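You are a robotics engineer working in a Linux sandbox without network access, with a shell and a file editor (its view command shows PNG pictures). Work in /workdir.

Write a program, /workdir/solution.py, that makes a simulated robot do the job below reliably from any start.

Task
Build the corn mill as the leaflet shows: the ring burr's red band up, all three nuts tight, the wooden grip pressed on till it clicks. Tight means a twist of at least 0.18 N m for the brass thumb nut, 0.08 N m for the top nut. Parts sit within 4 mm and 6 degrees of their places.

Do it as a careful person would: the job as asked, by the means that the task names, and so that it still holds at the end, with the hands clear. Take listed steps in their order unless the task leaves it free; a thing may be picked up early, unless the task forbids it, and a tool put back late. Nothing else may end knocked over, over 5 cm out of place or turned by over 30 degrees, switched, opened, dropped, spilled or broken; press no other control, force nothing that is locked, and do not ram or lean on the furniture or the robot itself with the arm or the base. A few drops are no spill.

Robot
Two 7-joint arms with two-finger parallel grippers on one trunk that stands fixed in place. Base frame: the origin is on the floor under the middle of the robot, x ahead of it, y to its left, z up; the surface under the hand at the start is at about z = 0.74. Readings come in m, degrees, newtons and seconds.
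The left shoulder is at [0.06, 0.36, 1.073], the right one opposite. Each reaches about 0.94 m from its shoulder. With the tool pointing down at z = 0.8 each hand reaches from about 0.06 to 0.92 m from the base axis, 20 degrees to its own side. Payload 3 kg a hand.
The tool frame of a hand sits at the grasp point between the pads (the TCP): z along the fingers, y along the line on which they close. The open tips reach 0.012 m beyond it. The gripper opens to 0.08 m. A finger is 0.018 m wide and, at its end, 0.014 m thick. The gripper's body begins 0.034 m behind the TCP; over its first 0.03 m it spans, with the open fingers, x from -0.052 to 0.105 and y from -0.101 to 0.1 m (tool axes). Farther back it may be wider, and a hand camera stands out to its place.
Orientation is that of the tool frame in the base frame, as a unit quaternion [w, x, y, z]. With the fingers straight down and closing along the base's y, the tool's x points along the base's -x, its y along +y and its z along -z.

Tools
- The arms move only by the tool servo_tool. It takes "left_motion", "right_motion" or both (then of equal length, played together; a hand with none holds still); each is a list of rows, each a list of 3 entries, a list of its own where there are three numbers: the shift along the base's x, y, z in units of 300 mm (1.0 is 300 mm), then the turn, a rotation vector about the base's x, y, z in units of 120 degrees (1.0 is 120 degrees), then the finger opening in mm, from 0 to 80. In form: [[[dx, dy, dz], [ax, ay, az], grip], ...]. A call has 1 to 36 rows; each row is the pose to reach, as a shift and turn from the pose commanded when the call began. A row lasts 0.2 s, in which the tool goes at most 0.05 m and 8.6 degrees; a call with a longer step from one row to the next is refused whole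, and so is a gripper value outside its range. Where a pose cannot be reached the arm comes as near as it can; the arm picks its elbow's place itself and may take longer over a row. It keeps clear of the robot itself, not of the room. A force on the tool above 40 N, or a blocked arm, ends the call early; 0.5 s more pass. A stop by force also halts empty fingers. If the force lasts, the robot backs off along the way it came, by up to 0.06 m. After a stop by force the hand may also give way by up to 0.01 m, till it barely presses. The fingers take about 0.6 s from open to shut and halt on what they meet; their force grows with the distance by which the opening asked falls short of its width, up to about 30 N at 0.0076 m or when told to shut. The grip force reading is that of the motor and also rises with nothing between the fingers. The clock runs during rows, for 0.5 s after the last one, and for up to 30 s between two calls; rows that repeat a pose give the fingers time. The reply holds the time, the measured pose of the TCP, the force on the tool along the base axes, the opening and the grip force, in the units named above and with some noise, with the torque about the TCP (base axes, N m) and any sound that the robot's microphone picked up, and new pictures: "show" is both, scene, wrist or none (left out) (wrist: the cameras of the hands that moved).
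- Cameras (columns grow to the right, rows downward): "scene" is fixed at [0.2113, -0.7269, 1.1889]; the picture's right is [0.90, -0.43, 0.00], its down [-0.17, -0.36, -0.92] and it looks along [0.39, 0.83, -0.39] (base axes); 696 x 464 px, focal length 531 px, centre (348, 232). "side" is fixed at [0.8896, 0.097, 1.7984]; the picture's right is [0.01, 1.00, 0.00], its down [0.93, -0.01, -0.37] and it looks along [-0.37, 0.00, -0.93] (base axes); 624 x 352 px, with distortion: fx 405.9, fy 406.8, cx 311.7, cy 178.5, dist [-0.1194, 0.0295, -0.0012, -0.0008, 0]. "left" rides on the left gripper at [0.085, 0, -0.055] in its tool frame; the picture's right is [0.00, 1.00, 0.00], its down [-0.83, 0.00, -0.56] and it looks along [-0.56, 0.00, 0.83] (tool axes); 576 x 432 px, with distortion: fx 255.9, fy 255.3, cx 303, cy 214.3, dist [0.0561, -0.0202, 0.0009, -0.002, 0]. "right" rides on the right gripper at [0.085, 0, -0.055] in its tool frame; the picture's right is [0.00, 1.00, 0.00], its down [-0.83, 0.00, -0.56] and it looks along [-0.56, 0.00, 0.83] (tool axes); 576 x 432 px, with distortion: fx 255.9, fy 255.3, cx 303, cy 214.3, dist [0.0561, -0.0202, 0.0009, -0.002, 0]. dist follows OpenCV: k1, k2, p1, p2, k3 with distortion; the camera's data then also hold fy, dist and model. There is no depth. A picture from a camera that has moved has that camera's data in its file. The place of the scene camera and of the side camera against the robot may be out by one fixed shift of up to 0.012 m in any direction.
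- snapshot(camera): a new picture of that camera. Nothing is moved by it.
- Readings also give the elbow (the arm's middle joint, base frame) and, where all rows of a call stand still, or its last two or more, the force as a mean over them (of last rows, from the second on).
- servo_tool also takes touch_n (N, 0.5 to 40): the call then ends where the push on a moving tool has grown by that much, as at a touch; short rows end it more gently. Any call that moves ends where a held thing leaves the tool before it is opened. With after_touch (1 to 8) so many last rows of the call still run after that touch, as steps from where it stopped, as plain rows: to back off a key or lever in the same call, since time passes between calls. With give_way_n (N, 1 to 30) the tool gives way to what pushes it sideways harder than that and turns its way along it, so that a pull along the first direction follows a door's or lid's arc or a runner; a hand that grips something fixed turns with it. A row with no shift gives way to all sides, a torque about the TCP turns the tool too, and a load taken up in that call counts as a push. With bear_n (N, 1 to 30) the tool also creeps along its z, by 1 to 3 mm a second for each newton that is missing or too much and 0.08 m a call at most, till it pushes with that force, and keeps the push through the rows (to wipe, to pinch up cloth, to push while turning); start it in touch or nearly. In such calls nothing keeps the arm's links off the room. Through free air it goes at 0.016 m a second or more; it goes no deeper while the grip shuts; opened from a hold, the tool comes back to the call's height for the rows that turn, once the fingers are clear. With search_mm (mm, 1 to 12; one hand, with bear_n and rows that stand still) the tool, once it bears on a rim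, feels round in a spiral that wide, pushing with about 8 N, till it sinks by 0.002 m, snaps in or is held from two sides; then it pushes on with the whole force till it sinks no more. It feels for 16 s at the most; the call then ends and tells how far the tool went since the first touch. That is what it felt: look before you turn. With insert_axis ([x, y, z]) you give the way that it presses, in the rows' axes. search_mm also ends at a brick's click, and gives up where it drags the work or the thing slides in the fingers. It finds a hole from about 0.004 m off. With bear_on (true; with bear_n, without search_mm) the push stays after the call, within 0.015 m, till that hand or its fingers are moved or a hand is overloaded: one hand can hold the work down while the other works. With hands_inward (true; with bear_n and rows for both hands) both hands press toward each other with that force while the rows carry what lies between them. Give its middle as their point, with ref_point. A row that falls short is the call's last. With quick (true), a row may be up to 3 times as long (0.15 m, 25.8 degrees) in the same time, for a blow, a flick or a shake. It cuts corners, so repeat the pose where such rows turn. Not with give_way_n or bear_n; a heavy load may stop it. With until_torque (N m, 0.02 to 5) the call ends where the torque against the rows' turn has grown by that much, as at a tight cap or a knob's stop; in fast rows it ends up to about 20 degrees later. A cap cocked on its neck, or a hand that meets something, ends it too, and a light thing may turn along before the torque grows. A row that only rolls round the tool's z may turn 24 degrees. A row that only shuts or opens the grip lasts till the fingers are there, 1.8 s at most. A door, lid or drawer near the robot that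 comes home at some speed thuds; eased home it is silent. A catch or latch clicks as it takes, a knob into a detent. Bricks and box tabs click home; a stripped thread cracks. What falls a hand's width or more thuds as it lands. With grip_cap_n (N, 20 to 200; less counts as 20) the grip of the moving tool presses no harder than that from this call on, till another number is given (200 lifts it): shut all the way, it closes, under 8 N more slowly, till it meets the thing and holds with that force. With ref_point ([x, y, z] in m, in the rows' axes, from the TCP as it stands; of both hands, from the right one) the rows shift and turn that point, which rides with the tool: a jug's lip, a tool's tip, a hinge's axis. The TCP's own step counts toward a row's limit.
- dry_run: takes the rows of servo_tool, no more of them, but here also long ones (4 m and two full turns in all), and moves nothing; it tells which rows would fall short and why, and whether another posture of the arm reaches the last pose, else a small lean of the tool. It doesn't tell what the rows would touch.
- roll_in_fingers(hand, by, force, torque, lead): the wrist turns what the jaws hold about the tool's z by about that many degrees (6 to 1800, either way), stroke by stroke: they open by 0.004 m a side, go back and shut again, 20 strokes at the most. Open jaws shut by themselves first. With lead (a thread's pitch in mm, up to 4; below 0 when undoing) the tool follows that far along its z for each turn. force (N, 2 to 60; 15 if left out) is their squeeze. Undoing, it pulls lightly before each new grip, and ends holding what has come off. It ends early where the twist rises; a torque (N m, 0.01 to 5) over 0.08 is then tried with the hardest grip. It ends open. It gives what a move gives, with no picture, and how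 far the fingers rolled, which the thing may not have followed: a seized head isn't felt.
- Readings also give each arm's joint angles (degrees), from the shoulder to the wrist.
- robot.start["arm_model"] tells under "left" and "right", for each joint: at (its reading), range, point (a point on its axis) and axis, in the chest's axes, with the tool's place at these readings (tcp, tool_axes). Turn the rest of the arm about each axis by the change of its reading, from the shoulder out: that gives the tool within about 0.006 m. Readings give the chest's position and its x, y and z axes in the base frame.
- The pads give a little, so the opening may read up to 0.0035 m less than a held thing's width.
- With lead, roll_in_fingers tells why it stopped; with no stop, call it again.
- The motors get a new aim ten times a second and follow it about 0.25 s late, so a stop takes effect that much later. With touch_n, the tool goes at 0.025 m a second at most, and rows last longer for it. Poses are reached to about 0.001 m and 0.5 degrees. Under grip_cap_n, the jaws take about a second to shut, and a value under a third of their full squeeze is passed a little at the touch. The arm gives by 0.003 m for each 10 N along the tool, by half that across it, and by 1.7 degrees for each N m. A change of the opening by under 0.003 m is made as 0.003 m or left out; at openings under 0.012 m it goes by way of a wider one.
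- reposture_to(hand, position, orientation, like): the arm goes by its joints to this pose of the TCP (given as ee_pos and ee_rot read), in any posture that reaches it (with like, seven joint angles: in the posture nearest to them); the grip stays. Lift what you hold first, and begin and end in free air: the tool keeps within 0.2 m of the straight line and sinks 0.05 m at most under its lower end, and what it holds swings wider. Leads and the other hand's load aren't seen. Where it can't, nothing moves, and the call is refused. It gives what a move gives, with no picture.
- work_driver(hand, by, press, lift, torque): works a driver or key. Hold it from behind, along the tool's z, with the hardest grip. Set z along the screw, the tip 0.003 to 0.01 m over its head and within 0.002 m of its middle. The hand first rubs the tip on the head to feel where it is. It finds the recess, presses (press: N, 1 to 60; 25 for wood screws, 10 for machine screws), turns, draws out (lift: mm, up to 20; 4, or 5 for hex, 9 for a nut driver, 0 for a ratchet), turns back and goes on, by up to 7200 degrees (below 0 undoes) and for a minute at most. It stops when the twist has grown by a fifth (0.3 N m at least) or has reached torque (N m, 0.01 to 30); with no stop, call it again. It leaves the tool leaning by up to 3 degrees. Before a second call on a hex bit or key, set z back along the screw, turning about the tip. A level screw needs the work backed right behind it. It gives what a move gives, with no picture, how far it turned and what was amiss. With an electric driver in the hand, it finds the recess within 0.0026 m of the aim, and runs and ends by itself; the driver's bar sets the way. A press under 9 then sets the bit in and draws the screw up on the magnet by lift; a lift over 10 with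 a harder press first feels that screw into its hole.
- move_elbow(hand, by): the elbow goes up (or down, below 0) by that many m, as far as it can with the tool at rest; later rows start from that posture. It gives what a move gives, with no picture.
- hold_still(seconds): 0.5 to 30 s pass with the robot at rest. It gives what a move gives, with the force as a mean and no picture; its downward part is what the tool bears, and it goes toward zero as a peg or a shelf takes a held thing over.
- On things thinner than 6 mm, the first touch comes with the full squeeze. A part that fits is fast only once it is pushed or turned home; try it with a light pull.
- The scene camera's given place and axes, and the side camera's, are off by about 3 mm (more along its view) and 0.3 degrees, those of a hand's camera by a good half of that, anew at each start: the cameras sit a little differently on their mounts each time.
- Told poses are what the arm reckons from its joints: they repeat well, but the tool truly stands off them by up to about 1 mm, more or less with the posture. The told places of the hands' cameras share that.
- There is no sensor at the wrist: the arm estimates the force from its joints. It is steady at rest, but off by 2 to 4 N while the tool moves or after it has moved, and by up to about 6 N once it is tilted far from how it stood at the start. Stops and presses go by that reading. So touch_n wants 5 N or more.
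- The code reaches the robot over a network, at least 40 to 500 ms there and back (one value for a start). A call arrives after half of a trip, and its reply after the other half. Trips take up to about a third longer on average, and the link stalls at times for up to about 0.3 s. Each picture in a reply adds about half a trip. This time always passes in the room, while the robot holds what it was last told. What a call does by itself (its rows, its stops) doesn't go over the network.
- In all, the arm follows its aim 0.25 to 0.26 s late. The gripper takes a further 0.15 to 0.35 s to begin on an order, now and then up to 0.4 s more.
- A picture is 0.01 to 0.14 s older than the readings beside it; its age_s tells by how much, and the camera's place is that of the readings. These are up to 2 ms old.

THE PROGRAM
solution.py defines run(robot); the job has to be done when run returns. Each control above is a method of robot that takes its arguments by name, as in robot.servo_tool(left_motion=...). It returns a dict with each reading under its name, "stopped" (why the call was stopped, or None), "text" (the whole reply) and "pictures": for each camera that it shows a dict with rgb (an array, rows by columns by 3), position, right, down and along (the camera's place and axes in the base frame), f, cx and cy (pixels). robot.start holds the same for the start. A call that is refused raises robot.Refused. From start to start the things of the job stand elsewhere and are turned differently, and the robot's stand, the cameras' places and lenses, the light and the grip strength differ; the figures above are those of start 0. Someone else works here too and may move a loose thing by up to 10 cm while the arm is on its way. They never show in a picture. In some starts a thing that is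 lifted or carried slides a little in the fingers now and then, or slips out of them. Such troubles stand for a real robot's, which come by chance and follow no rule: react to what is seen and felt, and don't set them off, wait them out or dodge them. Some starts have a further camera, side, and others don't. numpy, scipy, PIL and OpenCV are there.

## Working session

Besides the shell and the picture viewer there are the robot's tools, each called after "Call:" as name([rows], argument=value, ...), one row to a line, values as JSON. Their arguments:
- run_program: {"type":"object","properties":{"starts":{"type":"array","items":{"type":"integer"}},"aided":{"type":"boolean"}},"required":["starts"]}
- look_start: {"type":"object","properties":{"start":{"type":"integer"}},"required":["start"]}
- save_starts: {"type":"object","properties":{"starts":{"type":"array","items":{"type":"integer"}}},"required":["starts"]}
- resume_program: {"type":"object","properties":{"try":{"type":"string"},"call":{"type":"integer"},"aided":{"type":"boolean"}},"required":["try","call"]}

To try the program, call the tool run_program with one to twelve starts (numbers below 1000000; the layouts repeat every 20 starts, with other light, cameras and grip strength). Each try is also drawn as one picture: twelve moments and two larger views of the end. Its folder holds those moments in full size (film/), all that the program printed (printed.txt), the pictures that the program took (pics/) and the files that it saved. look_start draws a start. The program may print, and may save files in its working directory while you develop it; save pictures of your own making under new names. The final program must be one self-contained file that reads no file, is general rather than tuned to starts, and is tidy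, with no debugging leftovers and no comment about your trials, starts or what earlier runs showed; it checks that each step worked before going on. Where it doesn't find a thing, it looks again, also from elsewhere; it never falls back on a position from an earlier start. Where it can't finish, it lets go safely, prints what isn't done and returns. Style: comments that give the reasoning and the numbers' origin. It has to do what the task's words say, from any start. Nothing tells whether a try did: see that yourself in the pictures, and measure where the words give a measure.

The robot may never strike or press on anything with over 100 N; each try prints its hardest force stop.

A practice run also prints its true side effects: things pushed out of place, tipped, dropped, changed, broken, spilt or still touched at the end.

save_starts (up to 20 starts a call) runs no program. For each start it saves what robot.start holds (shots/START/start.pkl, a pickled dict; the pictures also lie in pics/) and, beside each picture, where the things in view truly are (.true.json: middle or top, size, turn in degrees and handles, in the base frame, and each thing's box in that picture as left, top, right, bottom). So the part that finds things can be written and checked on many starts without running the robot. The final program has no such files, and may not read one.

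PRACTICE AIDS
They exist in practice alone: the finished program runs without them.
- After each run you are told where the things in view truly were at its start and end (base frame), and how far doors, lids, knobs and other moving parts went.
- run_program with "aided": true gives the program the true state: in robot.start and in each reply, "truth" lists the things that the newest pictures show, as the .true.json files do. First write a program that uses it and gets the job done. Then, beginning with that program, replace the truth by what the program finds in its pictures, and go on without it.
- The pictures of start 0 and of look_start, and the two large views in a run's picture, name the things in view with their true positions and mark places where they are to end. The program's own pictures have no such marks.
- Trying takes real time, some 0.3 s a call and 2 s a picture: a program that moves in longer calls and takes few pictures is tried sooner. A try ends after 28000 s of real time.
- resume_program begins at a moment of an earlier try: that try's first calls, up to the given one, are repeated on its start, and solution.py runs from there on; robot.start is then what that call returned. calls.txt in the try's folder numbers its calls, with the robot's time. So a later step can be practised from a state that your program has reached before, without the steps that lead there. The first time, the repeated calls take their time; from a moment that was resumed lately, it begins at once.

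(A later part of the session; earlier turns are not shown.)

```bash
cd /workdir && sed -n 1,60p src/a_geometry.py && grep -n "^SPINDLE" -A6 src/b_shapes.py && grep -n "^BODY" -A8 src/b_shapes.py && cat dev/hooks.py | head -120
```

```text
"""Build the corn mill of the leaflet with a two-armed robot."""
import math
import re
from collections import Counter
from contextlib import suppress
from dataclasses import dataclass, replace
from functools import cached_property, lru_cache, partial
from itertools import chain, pairwise, product

import cv2
import numpy as np
from scipy import ndimage
from scipy.sparse.csgraph import dijkstra
from scipy.spatial.distance import cdist
from scipy.spatial.transform import Rotation

MM = 0.001
TABLE = 0.74  # height of the work top
UP = np.array([0.0, 0.0, 1.0])


# ---------------------------------------------------------------- poses (4 x 4 matrices, metres)

def turn(axis, degrees):
    """A pure rotation about one of the axes "x", "y", "z"."""
    pose = np.eye(4)
    pose[:3, :3] = Rotation.from_euler(axis, degrees, degrees=True).as_matrix()
    return pose


def shift(x=0.0, y=0.0, z=0.0):
    """A pure translation, given in mm like all sizes of the parts."""
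    pose = np.eye(4)
    pose[:3, 3] = np.array([x, y, z]) * MM
    return pose


def moved(pose, offset):
    """The pose, shifted along the base's axes."""
    result = pose.copy()
    result[:3, 3] += offset
    return result


def raised(pose, mm):
    return moved(pose, UP * mm * MM)


def spun(pose, degrees, centre):
    """The pose, turned about the vertical through a point."""
    return moved(turn("z", degrees) @ moved(pose, -centre), centre)


def on_table(x, y, yaw=0.0):
    return moved(turn("z", yaw), [x, y, TABLE])


def inverse(pose):
    result = np.eye(4)
    result[:3, :3] = pose[:3, :3].T
228:SPINDLE = Shape([Lathe([(0, 0), (3.8, 0), (5, 2), (5, 15), (8, 15), (8, 17.5), (4.7, 17.5), (4.7, 41), (4, 41),
229-                        (4, 130), (2.85, 130), (2.85, 143), (0, 143)])])
230-COLLAR, SHAFT = Shape([rod(8, 15, 17.5)]), Shape([rod(4.5, 0, 14.5), rod(4.2, 18, 143)])  # of the spindle
231-CONE = Shape([Lathe([(0, 0), (17.6, 0), (17.6, 2), (11, 15), (11, 29), (0, 29)])], [Hexagon(10, 0, 29)])
232-RING = Shape([Lathe([(21, 0), (27.2, 0), (27.2, 26), (26, 28), (21, 28), (17, 11.5)])])
233-RED_BAND = np.array([turn("z", angle)[:3, :3] @ [27.2, 0, 21.5] for angle in range(0, 360, 10)]) * MM  # on the ring
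234-HOPPER = Shape([Lathe([(28, 0), (31.7, 0), (31.7, 12), (26, 12), (49, 36), (49, 51), (45.8, 51), (45.8, 35.7),
216:BODY = Shape(
217-    [Box((-88, 88), (-115, 70), (0, 12)), Box((-76, 76), (-58, 58), (14, 85))],
218-    [Lathe([(0, 47), (22.25, 47), (22.25, 67), (27.75, 67), (27.75, 85), (0, 85)]),
219-     Box((-31, 31), (-58, 45), (14, 47))],
220-    [Lathe([(5.25, 50), (9, 50), (9, 64), (5.25, 64)])])
221-POST = Shape([Lathe([(0, 0), (9, 0), (9, 3), (6, 3), (6, 53), (2.85, 53), (2.85, 76), (0, 76)])])
222-POST_X = 64  # the two posts stand on the body, this far from the spindle
223-DRAWER = Shape(
224-    [Box((-27.6, 27.6), (0, 98), (0, 30.3)), Box((-35.6, 35.6), (-11.5, 0), (0, 36)),


# ---------------------------------------------------------------- development hooks (not in the final program)
import io, os, pickle, sys, time, traceback
np.set_printoptions(suppress=True, precision=1, linewidth=220, floatmode='fixed')
NOTE = open('notes.txt', 'w')
_print = print
def note(*a): _print(*a, file=NOTE, flush=True)
def print(*a): _print('#%d' % DEV['n'], *a); note('PRINT', *a)
DEV = dict(n=0, job=None, truth=[], step=0, picture=None)
SHAPE_NAMES = {id(v): k for k, v in list(globals().items()) if isinstance(v, Shape)}
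TRUE_NAME = {'drawer': 'meal drawer', 'hopper': 'copper hopper', 'thumb nut': 'brass thumb nut', 'grip': 'wooden grip', 'leaflet': 'mill leaflet'}
TRUE_OFFSET = {'mill body': shift(0, 22.5), 'meal drawer': shift(0, -33), 'crank': shift(-38), 'mill leaflet': shift(0, -96.5)}

class Saver(pickle.Pickler):
    def persistent_id(self, o):
        if isinstance(o, Shape): return 'shape:' + SHAPE_NAMES[id(o)]
        if isinstance(o, Spy): return 'robot'
        if isinstance(o, type) and o.__name__ in ('Job', 'Arm', 'Thing', 'Hold', 'Eyes', 'Planner', 'Kinematics', 'Seat'): return 'shape:' + o.__name__
        if isinstance(o, dict) and o is DEV['job'].arms[0].readings.get('pictures'): return 'none'
def freeze(job):
    b = io.BytesIO(); Saver(b).dump(job); return b.getvalue()
def thaw(data, robot):
    class Loader(pickle.Unpickler):
        def persistent_load(self, key): return robot if key == 'robot' else None if key == 'none' else globals()[key[6:]]
    return Loader(io.BytesIO(data)).load()
def stack_names():
    return '>'.join(f.name for f in traceback.extract_stack() if f.filename == traceback.extract_stack()[-1].filename and f.name not in (
        'call', 'servo', 'attempt', 'move', 'put', 'run', 'spied', 'record', 'stack_names', 'wrapped', 'logged', 'stay', 'shoot', '<genexpr>', 'step_logged', 'hop'))
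def body_frame():
    mill = DEV['job'].mill
    return np.eye(4) if mill.pose is None else inverse(mill.pose)

class Spy:
    def __init__(self, robot): self.robot, self.start, self.Refused = robot, robot.start, robot.Refused
    def __getattr__(self, control):
        def spied(**a):
            side = a.get('hand') or a.get('camera') or ('left' if 'left_motion' in a else 'right' if 'right_motion' in a else None)
            try: r = getattr(self.robot, control)(**a)
            except self.Refused as e:
                note('REFUSED', control, side, stack_names(), e); raise
            DEV['n'] += 1
            try: record(side, a, {**DEV['job'].arms[0].readings, 'truth': None, 'pictures': None, **r})
            except Exception: note('HOOK', traceback.format_exc())
            return r
        def record(side, a, r):
            if r.get('truth') and r['pictures']: DEV['truth'] = r['truth']
            if control == 'hold_still' and a['seconds'] == 0.5: return r
            B = body_frame(); line = '#%d t%.0f %s %s' % (DEV['n'], r['t'], control[:4], stack_names())
            if side in ('left', 'right'):
                R = Rotation.from_quat(np.roll(r[side + '_ee_rot'], -1)).as_matrix(); Rb = B[:3, :3] @ R
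                line += ' %s p%s yaw %.0f lean %.0f F%s w%.1f' % (side[0], apply(B, np.array(r[side + '_ee_pos'])) / MM, math.degrees(math.atan2(-Rb[0, 1], Rb[1, 1])), math.degrees(math.acos(min(1, -R[2, 2]))),
                        B[:3, :3] @ r[side + '_contact_force'], r[side + '_gripper_width'] / MM)
                if control[:4] in ('repo', 'roll'): line += ' q%s' % np.round(r[side + '_joint angles']).astype(int)
            opts = {k: v for k, v in a.items() if 'motion' not in k and k not in ('hand', 'position', 'orientation', 'like', 'camera', 'insert_axis')}
            extra = [l.replace("the force on the tool changed by as much as was asked; the commanded pose now lies on the row's line, as far along as the tool got", 'TOUCH')
                     for l in r['text'].split('\n') if l and not l.startswith(('t:', 'chest', 'left_', 'right_', 'left joints', 'right joints', 'truth'))]
            note(line, opts or '', extra or '')
            if control == 'snapshot':
                pic = dict(r['pictures'][side]); pic['png'] = cv2.imencode('.png', pic.pop('rgb'))[1]
                with open('log.pkl', 'ab') as f:
                    pickle.dump(dict(n=DEV['n'], where=stack_names(), hand=side, pic=pic, truth=r.get('truth'), job=freeze(DEV['job'])), f)
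            return r
        return spied

def versus(thing, pose=None):
    """belief in the body's frame, and its error against the truth"""
    pose = thing.pose if pose is None else pose
    if pose is None: return '%s ?' % thing.name
    P = body_frame() @ pose if thing is not DEV['job'].mill else pose
    text = '%s%s %s yaw %.1f lean %.1f' % (thing.name, ' LOST' if thing.lost else '', P[:3, 3] / MM, yaw_of(P), lean_of(P))
    ts = [t for t in DEV['truth'] if t['name'] == TRUE_NAME.get(thing.name, thing.name)]
    if ts:
        t = min(ts, key=lambda t: np.linalg.norm(np.array(t['centre']) - pose[:3, 3]))
        T = moved(turn('z', t['yaw']), [*t['centre'][:2], t['foot_top_z'][0]]) @ TRUE_OFFSET.get(t['name'], np.eye(4))
        mid = np.array([0, 0, thing.shape.middle[2]])
        e = body_frame()[:3, :3] @ (apply(pose, mid) - apply(T, mid)) / MM
        text += ' ERR%s%s' % (e, '!!' if np.linalg.norm(e) > 3 else '')
        if thing.symmetry: text += ' dyaw %.1f' % wrap(yaw_of(pose) - t['yaw'], thing.symmetry)
        if t.get('tilt', 0) > 1.5: text += ' truetilt %.0f' % t['tilt']
        if 'nut' in thing.name or thing.name in ('spindle', 'crank'): text += ' trueyaw %.1f' % t['yaw']
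    return text
def watch(name):
    inner = getattr(Eyes, name)
    def wrapped(self, thing, *a, **k):
        t0 = time.process_time(); DEV['supports'] = outer = DEV.get('supports', []); DEV['supports'] = mine = []
        try:
            r = inner(self, thing, *a, **k); return r
        finally:
            DEV['supports'] = outer + mine if len(traceback.extract_stack()) and stack_names().endswith(('measure_mill', 'review')) else []
            if not stack_names().endswith('measure_mill'):
                r = locals().get('r')
                note('     ', name, versus(thing, r.pose if isinstance(r, Fit) else None), 'sup', ' '.join(mine[-4:]), '(%.1fs)' % (time.process_time() - t0))
    setattr(Eyes, name, wrapped)
for _n in ('confirm', 'measure_mill', 'measure_pin', 'measure_load', 'measure_rise', 'measure_crank'): watch(_n)
_fit = fit
def fit(*a, **k):
    r = _fit(*a, **k); DEV.setdefault('supports', []).append('%.2f/%d' % (r.support, r.points)); return r
_search = Eyes.search
def search(self, wanted, pictures):
    t0 = time.process_time(); _search(self, wanted, pictures)
    for t in wanted: note('      search', versus(t))
    note('      search took %.0fs' % (time.process_time() - t0))
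Eyes.search = search
_surround = Porter.surround
def logged(self, part, plan):
    note('  PLAN', part.name, plan.pick.arm.side, 'hold', ([*part.holds, *part.slides, plan.hold]).index(plan.hold), 'cost %.1f' % plan.cost)
    _surround(self, part, plan)
Porter.surround = logged

_examine = Eyes.examine
def examine(self, thing, place, pictures):
    t0 = time.process_time(); DEV['supports'] = []; _examine(self, thing, place, pictures)
    note('      examine', place / MM, versus(thing), 'fell', thing.fell, DEV['supports'], '(%.0fs)' % (time.process_time() - t0))
Eyes.examine = examine

def run(robot):
    robot = Spy(robot); first = 0
    if robot.start['t'] > 1:
        spec = open('/workdir/dev/resume.txt').read().split()
```

```bash
cd /workdir && sed -n 60,200p src/a_geometry.py && cat src/b_shapes.py
```

```text
    result[:3, :3] = pose[:3, :3].T
    result[:3, 3] = -pose[:3, :3].T @ pose[:3, 3]
    return result


def apply(pose, points):
    return points @ pose[:3, :3].T + pose[:3, 3]


def yaw_of(pose):
    return math.degrees(math.atan2(pose[1, 0], pose[0, 0]))


def lean_of(pose):
    """Degrees between the pose's z and the vertical."""
    return math.degrees(math.acos(np.clip(pose[2, 2], -1, 1)))


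def wrap(degrees, period=360.0):
    return (degrees + period / 2) % period - period / 2


def rotation_between(start, end):
    """Rotation vector (degrees, base axes) that turns one pose's axes into the other's."""
    return Rotation.from_matrix(end[:3, :3] @ start[:3, :3].T).as_rotvec(degrees=True)


def gap(a, b):
    return float(np.linalg.norm(a[:3, 3] - b[:3, 3]))


def unit(vectors):
    return vectors / np.maximum(np.linalg.norm(vectors, axis=-1, keepdims=True), 1e-12)


def across(direction):
    """Two unit vectors at right angles to a direction and to each other."""
    return np.linalg.svd(direction[None])[2][1:]


def hand_down(yaw=0.0, tilt=0.0):
    """Fingers down; at yaw 0 the camera is on the robot's side. A positive tilt lifts the camera over the fingers."""
    return turn("z", yaw) @ turn("y", tilt + 180)


def between(start, end, share):
    """The pose that lies that share of the straight way from one pose to another."""
    pose = moved(start, share * (end[:3, 3] - start[:3, 3]))
    pose[:3, :3] = Rotation.from_rotvec(share * rotation_between(start, end), degrees=True).as_matrix() @ start[:3, :3]
    return pose


# ---------------------------------------------------------------- solids
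# Each solid gives its signed distance (for clearances and for what hides what) and its edges as seen from an eye.

def line(start, end, step):
    """Points along a straight edge, with their tangents."""
    start, end = np.asarray(start, float), np.asarray(end, float)
    count = max(1, round(np.linalg.norm(end - start) / step))
    share = (np.arange(count)[:, None] + 0.5) / count
    return np.c_[start + share * (end - start), np.tile(unit(end - start), (count, 1))]


class Box:
    def __init__(self, x, y, z):
        self.low, self.high = np.array([x, y, z], float).T * MM
        self.centre, self.half = (self.low + self.high) / 2, (self.high - self.low) / 2

    def distance(self, points):
        over = np.abs(points - self.centre) - self.half
        return np.linalg.norm(np.maximum(over, 0), axis=-1) + np.minimum(over.max(-1), 0)

    def edges(self, eye, step):
        return np.vstack([line(*(self.centre + self.half * np.roll([end, a, b], axis) for end in (-1, 1)), step)
                          for axis, a, b in product(range(3), (-1, 1), (-1, 1))])


class Lathe:
    """A turned solid. Its closed profile of (radius, height) points runs up the outside and down the inside."""

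    def __init__(self, profile):
        self.profile = np.array(profile, float) * MM
        reach, heights = self.profile[:, 0].max(), self.profile[:, 1]
        self.low, self.high = np.array([[-reach, -reach, heights.min()], [reach, reach, heights.max()]])
        sides = np.stack([self.profile, np.roll(self.profile, -1, 0)], 1)
        self.sides = sides[sides[:, :, 0].max(1) > 0]

    def distance(self, points):
        r, z = np.hypot(points[..., 0], points[..., 1])[..., None], points[..., 2:]
        (r0, z0), (dr, dz) = self.sides[:, 0].T, (self.sides[:, 1] - self.sides[:, 0]).T
        share = np.clip(((r - r0) * dr + (z - z0) * dz) / (dr * dr + dz * dz), 0, 1)
        nearest = np.sqrt(((r - r0 - share * dr) ** 2 + (z - z0 - share * dz) ** 2).min(-1))
        crossed = ((z0 > z) != (z0 + dz > z)) & (r < r0 + (z - z0) * dr / np.where(dz == 0, 1, dz))
        return np.where(crossed.sum(-1) % 2, -nearest, nearest)

    def edges(self, eye, step):
        found = []
        for r, z in self.profile[self.profile[:, 0] > 0]:
            a = np.linspace(0, 2 * np.pi, max(8, round(2 * np.pi * r / step)), endpoint=False)
            found.append(np.c_[r * np.cos(a), r * np.sin(a), z + 0 * a, -np.sin(a), np.cos(a), 0 * a])
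        for (r0, z0), (r1, z1) in self.sides[self.sides[:, 1, 1] - self.sides[:, 0, 1] > 1.5 * MM]:
            # The two lines along which the line of sight grazes this band of the outside.
            cosine = (r0 + (r1 - r0) / (z1 - z0) * (eye[2] - z0)) / max(np.hypot(eye[0], eye[1]), 1e-6)
            for sign in (-1, 1) if abs(cosine) < 1 else ():
                a = math.atan2(eye[1], eye[0]) + sign * math.acos(cosine)
                c, s = math.cos(a), math.sin(a)
                found.append(line([r0 * c, r0 * s, z0], [r1 * c, r1 * s, z1], step))
        return np.vstack(found)


class Hexagon:
    """An upright six-sided prism with two flats across x."""

    def __init__(self, across_flats, bottom, top):
        self.half, self.bottom, self.top = across_flats / 2 * MM, bottom * MM, top * MM
        angles = np.radians([0, 60, 120])
        self.normals = np.array([np.cos(angles), np.sin(angles)])
        reach = self.half / math.cos(math.pi / 6)
        self.low, self.high = np.array([[-self.half, -reach, self.bottom], [self.half, reach, self.top]])

    def distance(self, points):
        sideways = np.abs(points[..., :2] @ self.normals).max(-1) - self.half
        return np.maximum(sideways, np.maximum(self.bottom - points[..., 2], points[..., 2] - self.top))

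    def edges(self, eye, step):
        angles = np.radians(np.arange(30, 391, 60))
        corners = np.c_[np.cos(angles), np.sin(angles)] * self.high[1]
        return np.vstack([line([*a, z], [*b, z], step) for a, b in pairwise(corners) for z in (self.bottom, self.top)]
                         + [line([*a, self.bottom], [*a, self.top], step) for a in corners[1:]])


class Placed:
    """A solid, put at a pose."""

    def __init__(self, solid, pose):
        self.solid, self.pose, self.back = solid, pose, inverse(pose)
        corners = apply(pose, corners_of(solid))
        self.low, self.high = corners.min(0), corners.max(0)

    def distance(self, points):
        return self.solid.distance(apply(self.back, points))

    def edges(self, eye, step):
        found = self.solid.edges(apply(self.back, eye), step)
        return np.c_[apply(self.pose, found[:, :3]), found[:, 3:] @ self.pose[:3, :3].T]


class Lines:
    """Bare straight edges, which hide nothing."""

    def __init__(self, ends):
        self.ends = np.array(ends, float) * MM
        self.middle = self.ends.mean((0, 1))

    def edges(self, eye, step):
        return np.vstack([line(start, end, step) for start, end in self.ends])

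    @staticmethod
    def hides(points, eye, margin):
        return np.zeros(len(points), bool)


def corners_of(solid):
    return np.array(list(product(*zip(solid.low, solid.high))))


def rod(radius, bottom, top, x=0):
    solid = Lathe([(0, bottom), (radius, bottom), (radius, top), (0, top)])
    return Placed(solid, shift(x)) if x else solid


class Shape:
    """Solids, less holes, plus solids that stand in the holes."""

    def __init__(self, solids, holes=(), inserts=()):
        self.solids, self.holes, self.inserts = list(solids), list(holes), list(inserts)
        self.low = np.min([s.low for s in self.solids], 0)
        self.high = np.max([s.high for s in self.solids], 0)
        self.middle = (self.low + self.high) / 2
        self.radius = float(np.linalg.norm(self.high - self.low) / 2)

    def distance(self, points):
        result = np.min([s.distance(points) for s in self.solids], 0)
        for hole in self.holes:
            # The 0.3 mm keep a hole that ends flush with a face from leaving a skin there.
            result = np.maximum(result, 0.3 * MM - hole.distance(points))
        for insert in self.inserts:
            result = np.minimum(result, insert.distance(points))
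        return result

    def seams(self, eye, step):
        found = np.vstack([s.edges(eye, step) for s in self.solids + self.holes + self.inserts])
        return found[np.abs(self.distance(found[:, :3])) < 0.4 * MM]

    def edges(self, eye, step):
        """The seams that show in a picture: where the surface bends by some 20 degrees, or the sight grazes it."""
        found = self.seams(eye, step)
        points, tangents = found[:, :3], found[:, 3:]
        side = unit(np.cross(tangents, eye - points))
        depth = np.cross(side, tangents)
        here, *around = self.distance(points + 0.5 * MM * np.array([0 * side, side, -side, depth, -depth]))
        rises = (np.array(around) - here) / (0.5 * MM)
        return found[(np.abs(rises.sum(0)) > 0.4) | (rises[2:].min(0) > -0.1)]

    @cached_property
    def outline(self):
        """Points on the seams. Two shapes that collide have such points of one inside the other."""
        points = np.vstack([self.seams(eye, 6 * MM)[:, :3] for eye in np.eye(3)])
        return np.unique(points.round(4), axis=0)

    @cached_property
    def hulls(self):
        return [solid.edges(np.ones(3), 8 * MM)[:, :3] for solid in self.solids]

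    @cached_property
    def inside(self):
        """Points within the shape: wherever they show in a picture, it has the shape's colour."""
        step = max(2.5 * MM, self.radius / 16)
        points = np.vstack([list(product(*map(np.arange, solid.low + 1.5 * MM, solid.high, [step] * 3)))
                            for solid in self.solids])
        return points[self.distance(points) < -1.2 * MM]

    def height(self, pose):
        """How far its lowest point is over the table."""
        return (self.outline @ pose[2, :3]).min() + pose[2, 3] - TABLE

    def upright(self, pose):
        """Does it stand straight, as far as a fit can tell? A small part that does may seem to lean by 9 degrees."""
        return math.radians(lean_of(pose)) * self.radius < 5 * MM

    def laid(self, attitude, place):
        """Its pose on the table, turned like `attitude` and with its middle over a place."""
        pose = moved(attitude, np.r_[place[:2], TABLE] - apply(attitude, self.middle))
        return moved(pose, -UP * self.height(pose))

    def nearest(self, points, far):
        """The least distance of a set of points (or of each of several sets) from the shape, up to `far`."""
        near = ((points > self.low - far) & (points < self.high + far)).all(-1)
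        distances = np.full(near.shape, far)
        if near.any():
            distances[near] = np.minimum(far, self.distance(points[near]))
        return distances.min(-1)

    def hides(self, points, eye, margin):
        """Which rays to the eye come within `margin` of the shape. Each is walked in steps as long as it is free."""
        way = unit(eye - points)
        with np.errstate(divide="ignore", invalid="ignore"):
            a, b = (self.low - margin - points) / way, (self.high + margin - points) / way
        walked = np.maximum(np.nanmax(np.minimum(a, b), 1), 1.2 * MM)
        leaves = np.minimum(np.nanmin(np.maximum(a, b), 1), np.linalg.norm(eye - points, axis=1))
        hidden = np.zeros(len(points), bool)
        for count in range(24):
            going = np.flatnonzero((walked < leaves) & ~hidden)
            if not len(going):
                break
            free = self.distance(points[going] + way[going] * walked[going, None])
            hidden[going] = free < margin
            walked[going] += np.maximum(free - margin, (1 + 0.25 * count) * MM)
        return hidden


# ---------------------------------------------------------------- the kit
# Sizes in mm, measured in close pictures. Each part's origin is at the bottom of its main axis. The body's x runs
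# along its two posts and its drawer opening faces -y.

BODY = Shape(
    [Box((-88, 88), (-115, 70), (0, 12)), Box((-76, 76), (-58, 58), (14, 85))],
    [Lathe([(0, 47), (22.25, 47), (22.25, 67), (27.75, 67), (27.75, 85), (0, 85)]),
     Box((-31, 31), (-58, 45), (14, 47))],
    [Lathe([(5.25, 50), (9, 50), (9, 64), (5.25, 64)])])
POST = Shape([Lathe([(0, 0), (9, 0), (9, 3), (6, 3), (6, 53), (2.85, 53), (2.85, 76), (0, 76)])])
POST_X = 64  # the two posts stand on the body, this far from the spindle
DRAWER = Shape(
    [Box((-27.6, 27.6), (0, 98), (0, 30.3)), Box((-35.6, 35.6), (-11.5, 0), (0, 36)),
     Placed(Lathe([(0, 11.5), (4, 11.5), (4, 22), (9.7, 22), (9.7, 31.5), (0, 31.5)]), shift(z=18.5) @ turn("x", 90))],
    [Box((-23.8, 23.8), (4, 94), (4, 30.3))])
PEG_BLOCK = Shape([Box((-30, 30), (-30, 30), (0, 20.7))])
SPINDLE = Shape([Lathe([(0, 0), (3.8, 0), (5, 2), (5, 15), (8, 15), (8, 17.5), (4.7, 17.5), (4.7, 41), (4, 41),
                        (4, 130), (2.85, 130), (2.85, 143), (0, 143)])])
COLLAR, SHAFT = Shape([rod(8, 15, 17.5)]), Shape([rod(4.5, 0, 14.5), rod(4.2, 18, 143)])  # of the spindle
CONE = Shape([Lathe([(0, 0), (17.6, 0), (17.6, 2), (11, 15), (11, 29), (0, 29)])], [Hexagon(10, 0, 29)])
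RING = Shape([Lathe([(21, 0), (27.2, 0), (27.2, 26), (26, 28), (21, 28), (17, 11.5)])])
RED_BAND = np.array([turn("z", angle)[:3, :3] @ [27.2, 0, 21.5] for angle in range(0, 360, 10)]) * MM  # on the ring
HOPPER = Shape([Lathe([(28, 0), (31.7, 0), (31.7, 12), (26, 12), (49, 36), (49, 51), (45.8, 51), (45.8, 35.7),
                       (21.5, 9.5), (28, 9.5)])])
BRIDGE = Shape([Box((-78, 78), (-11, 11), (0, 12))],
               [rod(4.75, 0, 12), rod(3.9, 0, 12, -POST_X), rod(3.9, 0, 12, POST_X)])
THUMB_NUT = Shape([Lathe([(4.6, 0), (7.9, 0), (7.9, 4.5), (12.6, 4.5), (12, 14.8), (3.4, 14.8), (3.4, 1.5)])])
BOSS, WHEEL = Shape([rod(7.9, 0, 4.5)]), Shape([rod(12.6, 5.8, 14.8)])  # of the thumb nut
SPACER = Shape([Lathe([(5.5, 0), (9.5, 0), (9.5, 20), (5.5, 20), (4.5, 19), (4.5, 1)])])  # its two ends are alike
CRANK_ARM = 78  # from the crank's hexagon to its peg
PEG = Shape([rod(3, 10, 21.3)])
CRANK = Shape([rod(12, 0, 10), Box((0, CRANK_ARM), (-7.8, 7.8), (0, 10)), rod(11, 0, 10, CRANK_ARM),
               Placed(*PEG.solids, shift(CRANK_ARM))], [Hexagon(7.75, 0, 10)])
TOP_NUT = Shape([Lathe([(3, 0.8), (12.7, 0.8), (13, 13.5), (11, 17.7), (0, 20), (0, 14), (3, 14)])])
GRIP = Shape([Lathe([(3, 0), (10.5, 0), (12.2, 7), (13.7, 16), (14, 22), (13.1, 27.5), (11, 31), (0, 33), (0, 14),
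                     (3, 14)])])
# The leaflet's board leans back by 25 degrees from its foot edge, on a stand.
LEAFLET = Shape([Placed(Box((-210, 210), (0, 3), (0, 293)), turn("x", -25)), Box((-195, 195), (100, 193), (0, 180))])
WALL = Shape([Box((0, 100), (-900, 900), (0, 900))])


@lru_cache(maxsize=None)
def finger_shape(opening):
    """Both fingers in the tool's axes, at an opening in whole mm. Behind its pad each finger slants outward."""
    return Shape(Box((-half, half), sorted([side * (opening / 2 + near), side * (opening / 2 + far)]), z)
                 for side in (-1, 1)
                 for half, near, far, z in ((9, 0, 14.5, (-6.5, 12)), (9, 9, 19.5, (-12, -6.5)),
                                            (9.5, 12, 23, (-18, -12)), (10.5, 13, 27, (-34, -18))))


def pad_edges(opening):
    """The four edges of each black finger tip that the hand's own camera sees sharply."""
    edges = [((9.05, 2.5, 9.2), (9.05, 9, 9.2)), ((-8.25, 2.5, -5.9), (-8.25, 7.5, -5.9)),
             ((9.15, 9.35, 8), (9.15, 9.35, -4.5)), ((6.75, 7.95, -6.25), (-6.25, 7.95, -6.25))]
    return Lines([[(x, side * (opening / 2 + y), z) for x, y, z in edge] for edge in edges for side in (-1, 1)])


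@lru_cache(maxsize=None)
def hand_shape(opening):
    return Shape([Box((-19.5, 19.5), (-103, 103), (-105, -34)), Box((-32, 32), (-45, 45), (-110, -66)),  # palm
                  Box((-52, -28), (-17, 17), (-80, -44)),  # the block on its back
                  Box((75, 110), (-13, 13), (-82, -48)),  # the camera and its stalk
                  Placed(rod(6, 0, 54), shift(30, 0, -95) @ turn("y", 68)),
                  Box((-30, 30), (-90, 90), (-150, -110)), rod(46, -290, -110),  # wrist
                  *finger_shape(opening).solids])
```

```bash
cd /workdir && cat src/e_fit.py
```

```text
# ---------------------------------------------------------------- pictures, and shapes fitted to their edges

class Picture:
    """A camera's picture. `covers` lists (shape, pose) of what may stand between the camera and a thing."""

    def __init__(self, shot, pose, covers=()):
        self.rgb = shot["rgb"].astype(np.float32)
        self.pose, self.eye, self.covers = pose, pose[:3, 3], list(covers)
        # The told centre counts from the frame's corner, the arrays from the middle of the first pixel.
        self.lens = np.array([[shot["f"], 0, shot["cx"] - 0.5], [0, shot.get("fy", shot["f"]), shot["cy"] - 0.5],
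                              [0, 0, 1]])
        self.distortion = np.array(shot.get("dist", np.zeros(5)), float)
        self.size = np.array(self.rgb.shape[1::-1])
        self.spread = {}

    def project(self, points):
        local = (points - self.eye) @ self.pose[:3, :3]
        depth = np.maximum(local[..., 2], 1e-3)
        x, y = local[..., 0] / depth, local[..., 1] / depth
        k1, k2, p1, p2, k3 = self.distortion
        r2 = np.minimum(x * x + y * y, 3)  # far outside the picture the lens model would fold back
        scale = 1 + r2 * (k1 + r2 * (k2 + r2 * k3))
        bent = np.stack([x * scale + 2 * p1 * x * y + p2 * (r2 + 2 * x * x),
                         y * scale + 2 * p2 * x * y + p1 * (r2 + 2 * y * y)], -1)
        return bent * np.diag(self.lens)[:2] + self.lens[:2, 2]

    def on_plane(self, pixels, height):
        """Where the pixels' rays meet a level plane."""
        flat = cv2.undistortPoints(np.array(pixels, float).reshape(-1, 1, 2), self.lens, self.distortion)[:, 0]
        rays = np.c_[flat, np.ones(len(flat))] @ self.pose[:3, :3].T
        return self.eye + rays * (height - self.eye[2]) / np.minimum(rays[:, 2:], -1e-3)

    def pixel_size(self, point):
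        return np.linalg.norm(point - self.eye) / self.lens[0, 0]

    def shows(self, points, covers=()):
        """Which points lie in the frame with nothing in front of them."""
        pixels = self.project(points)
        seen = ((pixels > 4) & (pixels < self.size - 5)).all(1) & ((points - self.eye) @ self.pose[:3, 2] > 0.02)
        for shape, pose in [*self.covers, *covers]:
            back = inverse(pose)
            seen[seen] = ~shape.hides(apply(back, points[seen]), apply(back, self.eye), 1 * MM)
        return seen

    @staticmethod
    def sample(image, pixels):
        flat = pixels.reshape(-1, pixels.shape[-2], 2).astype(np.float32)
        found = cv2.remap(image, flat, None, cv2.INTER_LINEAR, borderMode=cv2.BORDER_REPLICATE)
        return found.reshape(pixels.shape[:-1] + image.shape[2:])

    def painted(self, placed):
        """The pixels that some (shape, pose) cover, each of their solids taken as convex."""
        mask = np.zeros(self.rgb.shape[:2], np.uint8)
        for shape, pose in placed:
            for points in shape.hulls:
                points = apply(pose, points)
                points = points[(points - self.eye) @ self.pose[:3, 2] > 0.01]
                if len(points):
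                    cv2.fillConvexPoly(mask, cv2.convexHull(np.rint(self.project(points)).astype(np.int32)), 1)
        return cv2.dilate(mask, np.ones((5, 5), np.uint8)) > 0

    @cached_property
    def ground(self):
        """For each pixel the point of the table's plane behind it."""
        pixels = np.indices(self.size).T
        return self.on_plane(pixels, TABLE).reshape(self.rgb.shape)

    @cached_property
    def tints(self):
        """log(red / green) and log(blue / green) of each pixel: its colour without its brightness."""
        logs = np.log(cv2.GaussianBlur(self.rgb, (0, 0), 1) + 8)
        return logs[..., ::2] - logs[..., 1:2]

    @cached_property
    def slopes(self):
        """The change of colour per pixel, to the right and downward, as a share of the brightness thereabouts."""
        smooth = cv2.GaussianBlur(self.rgb, (0, 0), 0.6)
        level = cv2.GaussianBlur(self.rgb.mean(2), (0, 0), 5)[..., None] + 40
        return [cv2.Scharr(smooth, -1, *way, scale=1 / 32) / level for way in ((1, 0), (0, 1))]

    def contrast(self, pixels, normals):
        """How strongly an edge with that normal shows at the pixels; an edge that runs otherwise counts for nothing."""
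        right, down = (self.sample(slope, pixels) for slope in self.slopes)
        across = np.linalg.norm(right * normals[..., :1] + down * normals[..., 1:], axis=-1)
        along = np.linalg.norm(right * normals[..., 1:] - down * normals[..., :1], axis=-1)
        return across, across > 2 * along

    @cached_property
    def ridges(self):
        """The sharp edges, thinned to lines, with strengths up to 255, sorted into eight maps by their direction."""
        right, down = self.slopes
        angle = 0.5 * np.arctan2(2 * (right * down).sum(2), (right * right - down * down).sum(2))
        size = np.sqrt((right * right + down * down).sum(2))
        grid, normal = np.indices(size.shape)[::-1].transpose(1, 2, 0), np.stack([np.cos(angle), np.sin(angle)], -1)
        crest = size >= np.maximum(self.sample(size, grid + normal), self.sample(size, grid - normal))
        strength = np.where(crest, clarity(size), 0)
        off = np.abs(wrap(np.degrees(angle) - 22.5 * np.arange(8)[:, None, None], 180))
        return (255 * strength * np.clip((33 - off) / 15, 0, 1)).astype(np.uint8)

    def nearness(self, radius):
        """`ridges`, spread so that an edge still counts half at `radius` pixels from it."""
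        if radius not in self.spread:
            kernel = cv2.getStructuringElement(cv2.MORPH_ELLIPSE, (2 * radius + 1,) * 2)
            maps = [cv2.GaussianBlur(cv2.dilate(ridge, kernel), (0, 0), 0.6 * radius) for ridge in self.ridges]
            self.spread[radius] = np.array(maps)
        return self.spread[radius]


def clarity(contrast):
    """0 for the slopes of grain and soft shadows, toward 1 for the edges of things."""
    return contrast ** 2 / (contrast ** 2 + 0.04 ** 2)


class Outline:
    """The edges of a shape that a picture should show while the shape is near the given pose."""

    def __init__(self, picture, shape, pose, covers=(), spacing=3.0):
        self.picture = picture
        step = 0.7 * spacing * picture.pixel_size(apply(pose, shape.middle))
        eye = apply(inverse(pose), picture.eye)
        edges = shape.edges(eye, step)
        # Edges that point away from the camera are thinned out, so that each pixel of an edge counts alike.
        ends = picture.project(apply(pose, np.stack([edges[:, :3], edges[:, :3] + step * edges[:, 3:]])))
        lengths = np.minimum(np.linalg.norm(ends[1] - ends[0], axis=1) / spacing, 1)
        edges = edges[np.diff(np.floor(np.cumsum(lengths)), prepend=0) > 0]
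        edges = edges[picture.shows(apply(pose, edges[:, :3]), covers)]
        self.edges = edges[~shape.hides(edges[:, :3], eye, -0.1 * MM)]

    def __len__(self):
        return len(self.edges)

    def draw(self, pose):
        """The edges' pixels and normals in the picture."""
        pixels = self.picture.project(apply(pose, self.edges[:, :3]))
        ahead = self.picture.project(apply(pose, self.edges[:, :3] + 0.1 * MM * self.edges[:, 3:]))
        return pixels, unit(ahead - pixels)[:, ::-1] * [1, -1]

    def find(self, pose, reach):
        """For each point the offset (pixels) along its normal to the likeliest edge, and how clear that edge is."""
        pixels, normals = self.draw(pose)
        steps = np.arange(-reach - 0.5, reach + 0.6, 0.5)
        across, straight = self.picture.contrast(pixels[:, None] + steps[:, None] * normals[:, None], normals[:, None])
        before, here, after = across[:, :-2], across[:, 1:-1], across[:, 2:]
        clear = clarity(here) * ((here >= before) & (here > after) & straight[:, 1:-1])
        best = np.arange(len(pixels)), (clear * np.exp(-(steps[1:-1] / reach) ** 2)).argmax(1)
        bend = np.minimum(before[best] - 2 * here[best] + after[best], -1e-9)
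        return steps[1:-1][best[1]] + np.clip(0.25 * (before[best] - after[best]) / bend, -0.25, 0.25), clear[best]


def outlines_of(shape, pose, pictures, covers, spacing=3.0):
    return [outline for outline in (Outline(picture, shape, pose, covers, spacing) for picture in pictures) if outline]


def nudged(pose, change, frame):
    """The pose, shifted (mm) and turned (degrees) by six numbers along and about the axes of a frame."""
    step = shift(*change[:3])
    step[:3, :3] = Rotation.from_rotvec(change[3:], degrees=True).as_matrix()
    return frame @ step @ inverse(frame) @ pose


@dataclass
class Fit:
    pose: np.ndarray
    support: float  # the share of the expected edges that the pictures do show
    points: int  # how many edge points were expected


def support_of(found):
    return found.support


def evidence_of(found):
    """For fits that expect unlike numbers of edges. A quarter of the edges are met by chance."""
    return (found.support - 0.25) * found.points


def fit(shape, pose, pictures, spread, covers=(), frame=None, prior=None, reaches=(4, 3, 2, 1.5, 1.5)):
    """Moves a shape till its edges lie on those in the pictures.

    `spread` tells how far (mm, degrees) it may well be from `prior` along and about each axis of `frame`, 0 for not
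    at all. Both are the first pose unless they are given.
    """
    prior = pose if prior is None else prior
    frame = prior if frame is None else frame
    spread = np.array(spread, float)
    free = np.flatnonzero(spread)
    offset = inverse(frame) @ pose @ inverse(prior) @ frame
    change = np.r_[offset[:3, 3] / MM, Rotation.from_matrix(offset[:3, :3]).as_rotvec(degrees=True)]
    for count, reach in enumerate(reaches):
        if count % 3 == 0:
            outlines = outlines_of(shape, pose, pictures, covers)
            if not outlines:
                return Fit(pose, 0.0, 0)
        slopes = []
        for outline in outlines:
            pixels, normals = outline.draw(pose)
            tried = [outline.draw(nudged(prior, change + 0.05 * np.eye(6)[axis], frame))[0] for axis in free]
            slopes.append((((np.array(tried) - pixels) / 0.05) * normals).sum(2).T)
        slopes = np.vstack(slopes)
        offsets, clear = np.hstack([outline.find(pose, reach) for outline in outlines])
        step = np.zeros(len(free))
        for width in (reach, reach / 2, reach / 3):
            # Neighbouring points err alike, so each weighs as if it were good to 2 pixels only.
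            weights = clear / (1 + ((offsets - slopes @ step) / width) ** 2) ** 2 / 2 ** 2
            step = np.linalg.solve((slopes.T * weights) @ slopes + np.diag(spread[free] ** -2),
                                   (slopes.T * weights) @ offsets - change[free] / spread[free] ** 2)
        change[free] += step
        pose = nudged(prior, change, frame)
    return Fit(pose, float(np.mean(clear * np.exp(-((offsets - slopes @ step) / 1.2) ** 2))), len(clear))


def meets(outlines, pose, middle, changes, blur):
    """Rates many small shifts (mm) and turns (degrees) of a pose by the share of edges that come within `blur` mm
    of an edge in the pictures."""
    total = np.zeros(len(changes))
    for outline in outlines:
        picture, points = outline.picture, apply(pose, outline.edges[:, :3])
        maps = picture.nearness(max(1, round(blur * MM / picture.pixel_size(middle))))
        pixels, normals = outline.draw(pose)
        way = np.rint(np.arctan2(normals[:, 1], normals[:, 0]) / (np.pi / 8)).astype(int) % 8
        steps = [MM * axis for axis in np.eye(3)] + [np.radians(np.cross(axis, points - middle)) for axis in np.eye(3)]
        slopes = np.stack([picture.project(points + step) - pixels for step in steps[:changes.shape[1]]])
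        places = pixels + (changes @ slopes.reshape(len(slopes), -1)).reshape(len(changes), -1, 2)
        places = np.clip(places + 0.5, 0, picture.size - 1).astype(int)
        total += maps[way, places[..., 1], places[..., 0]].sum(1)
    return total / (10 + sum(map(len, outlines)))


def scan(shape, pose, pictures, reach, step, yaws=(0,), covers=(), axes=np.eye(3)[:2], pivot=None):
    """Tries a shape all over a grid (mm, along two axes) and at several yaws. Gives the pose that meets most edges."""
    pivot = apply(pose, shape.middle) if pivot is None else pivot
    steps = np.arange(-round(reach / step), round(reach / step) + 1) * step
    offsets = np.stack(np.meshgrid(steps, steps), -1).reshape(-1, 2) @ axes
    offsets = offsets[np.linalg.norm(offsets, axis=1) < reach + step / 2]
    scores, drawn_at = [], None
    for yaw in yaws:
        turned = spun(pose, yaw, pivot)
        if drawn_at is None or abs(yaw - drawn_at) > 20:
            outlines, drawn_at = outlines_of(shape, turned, pictures, covers, 5), yaw
        scores.append(meets(outlines, turned, apply(turned, shape.middle), offsets, 0.6 * step))
    yaw, offset = np.unravel_index(np.argmax(scores), np.shape(scores))
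    return moved(spun(pose, yaws[yaw], pivot), offsets[offset] * MM)


def shake(shape, pose, pictures, step, covers=()):
    """Tries a shape in a shrinking cloud of poses, shifted and turned every way, then fits the best one."""
    cloud = np.random.default_rng(0).normal(size=(2500, 6)) * np.repeat([1, np.degrees(1.5 * MM / shape.radius)], 3)
    for size in (2 * step, step, step / 2):
        frame = moved(np.eye(4), apply(pose, shape.middle))
        scores = meets(outlines_of(shape, pose, pictures, covers, 5), pose, frame[:3, 3], size * cloud, size / 3)
        pose = nudged(pose, size * cloud[scores.argmax()], frame)
    return fit(shape, pose, pictures, (4, 4, 4, 8, 8, 8), covers, moved(np.eye(4), apply(pose, shape.middle)))
```

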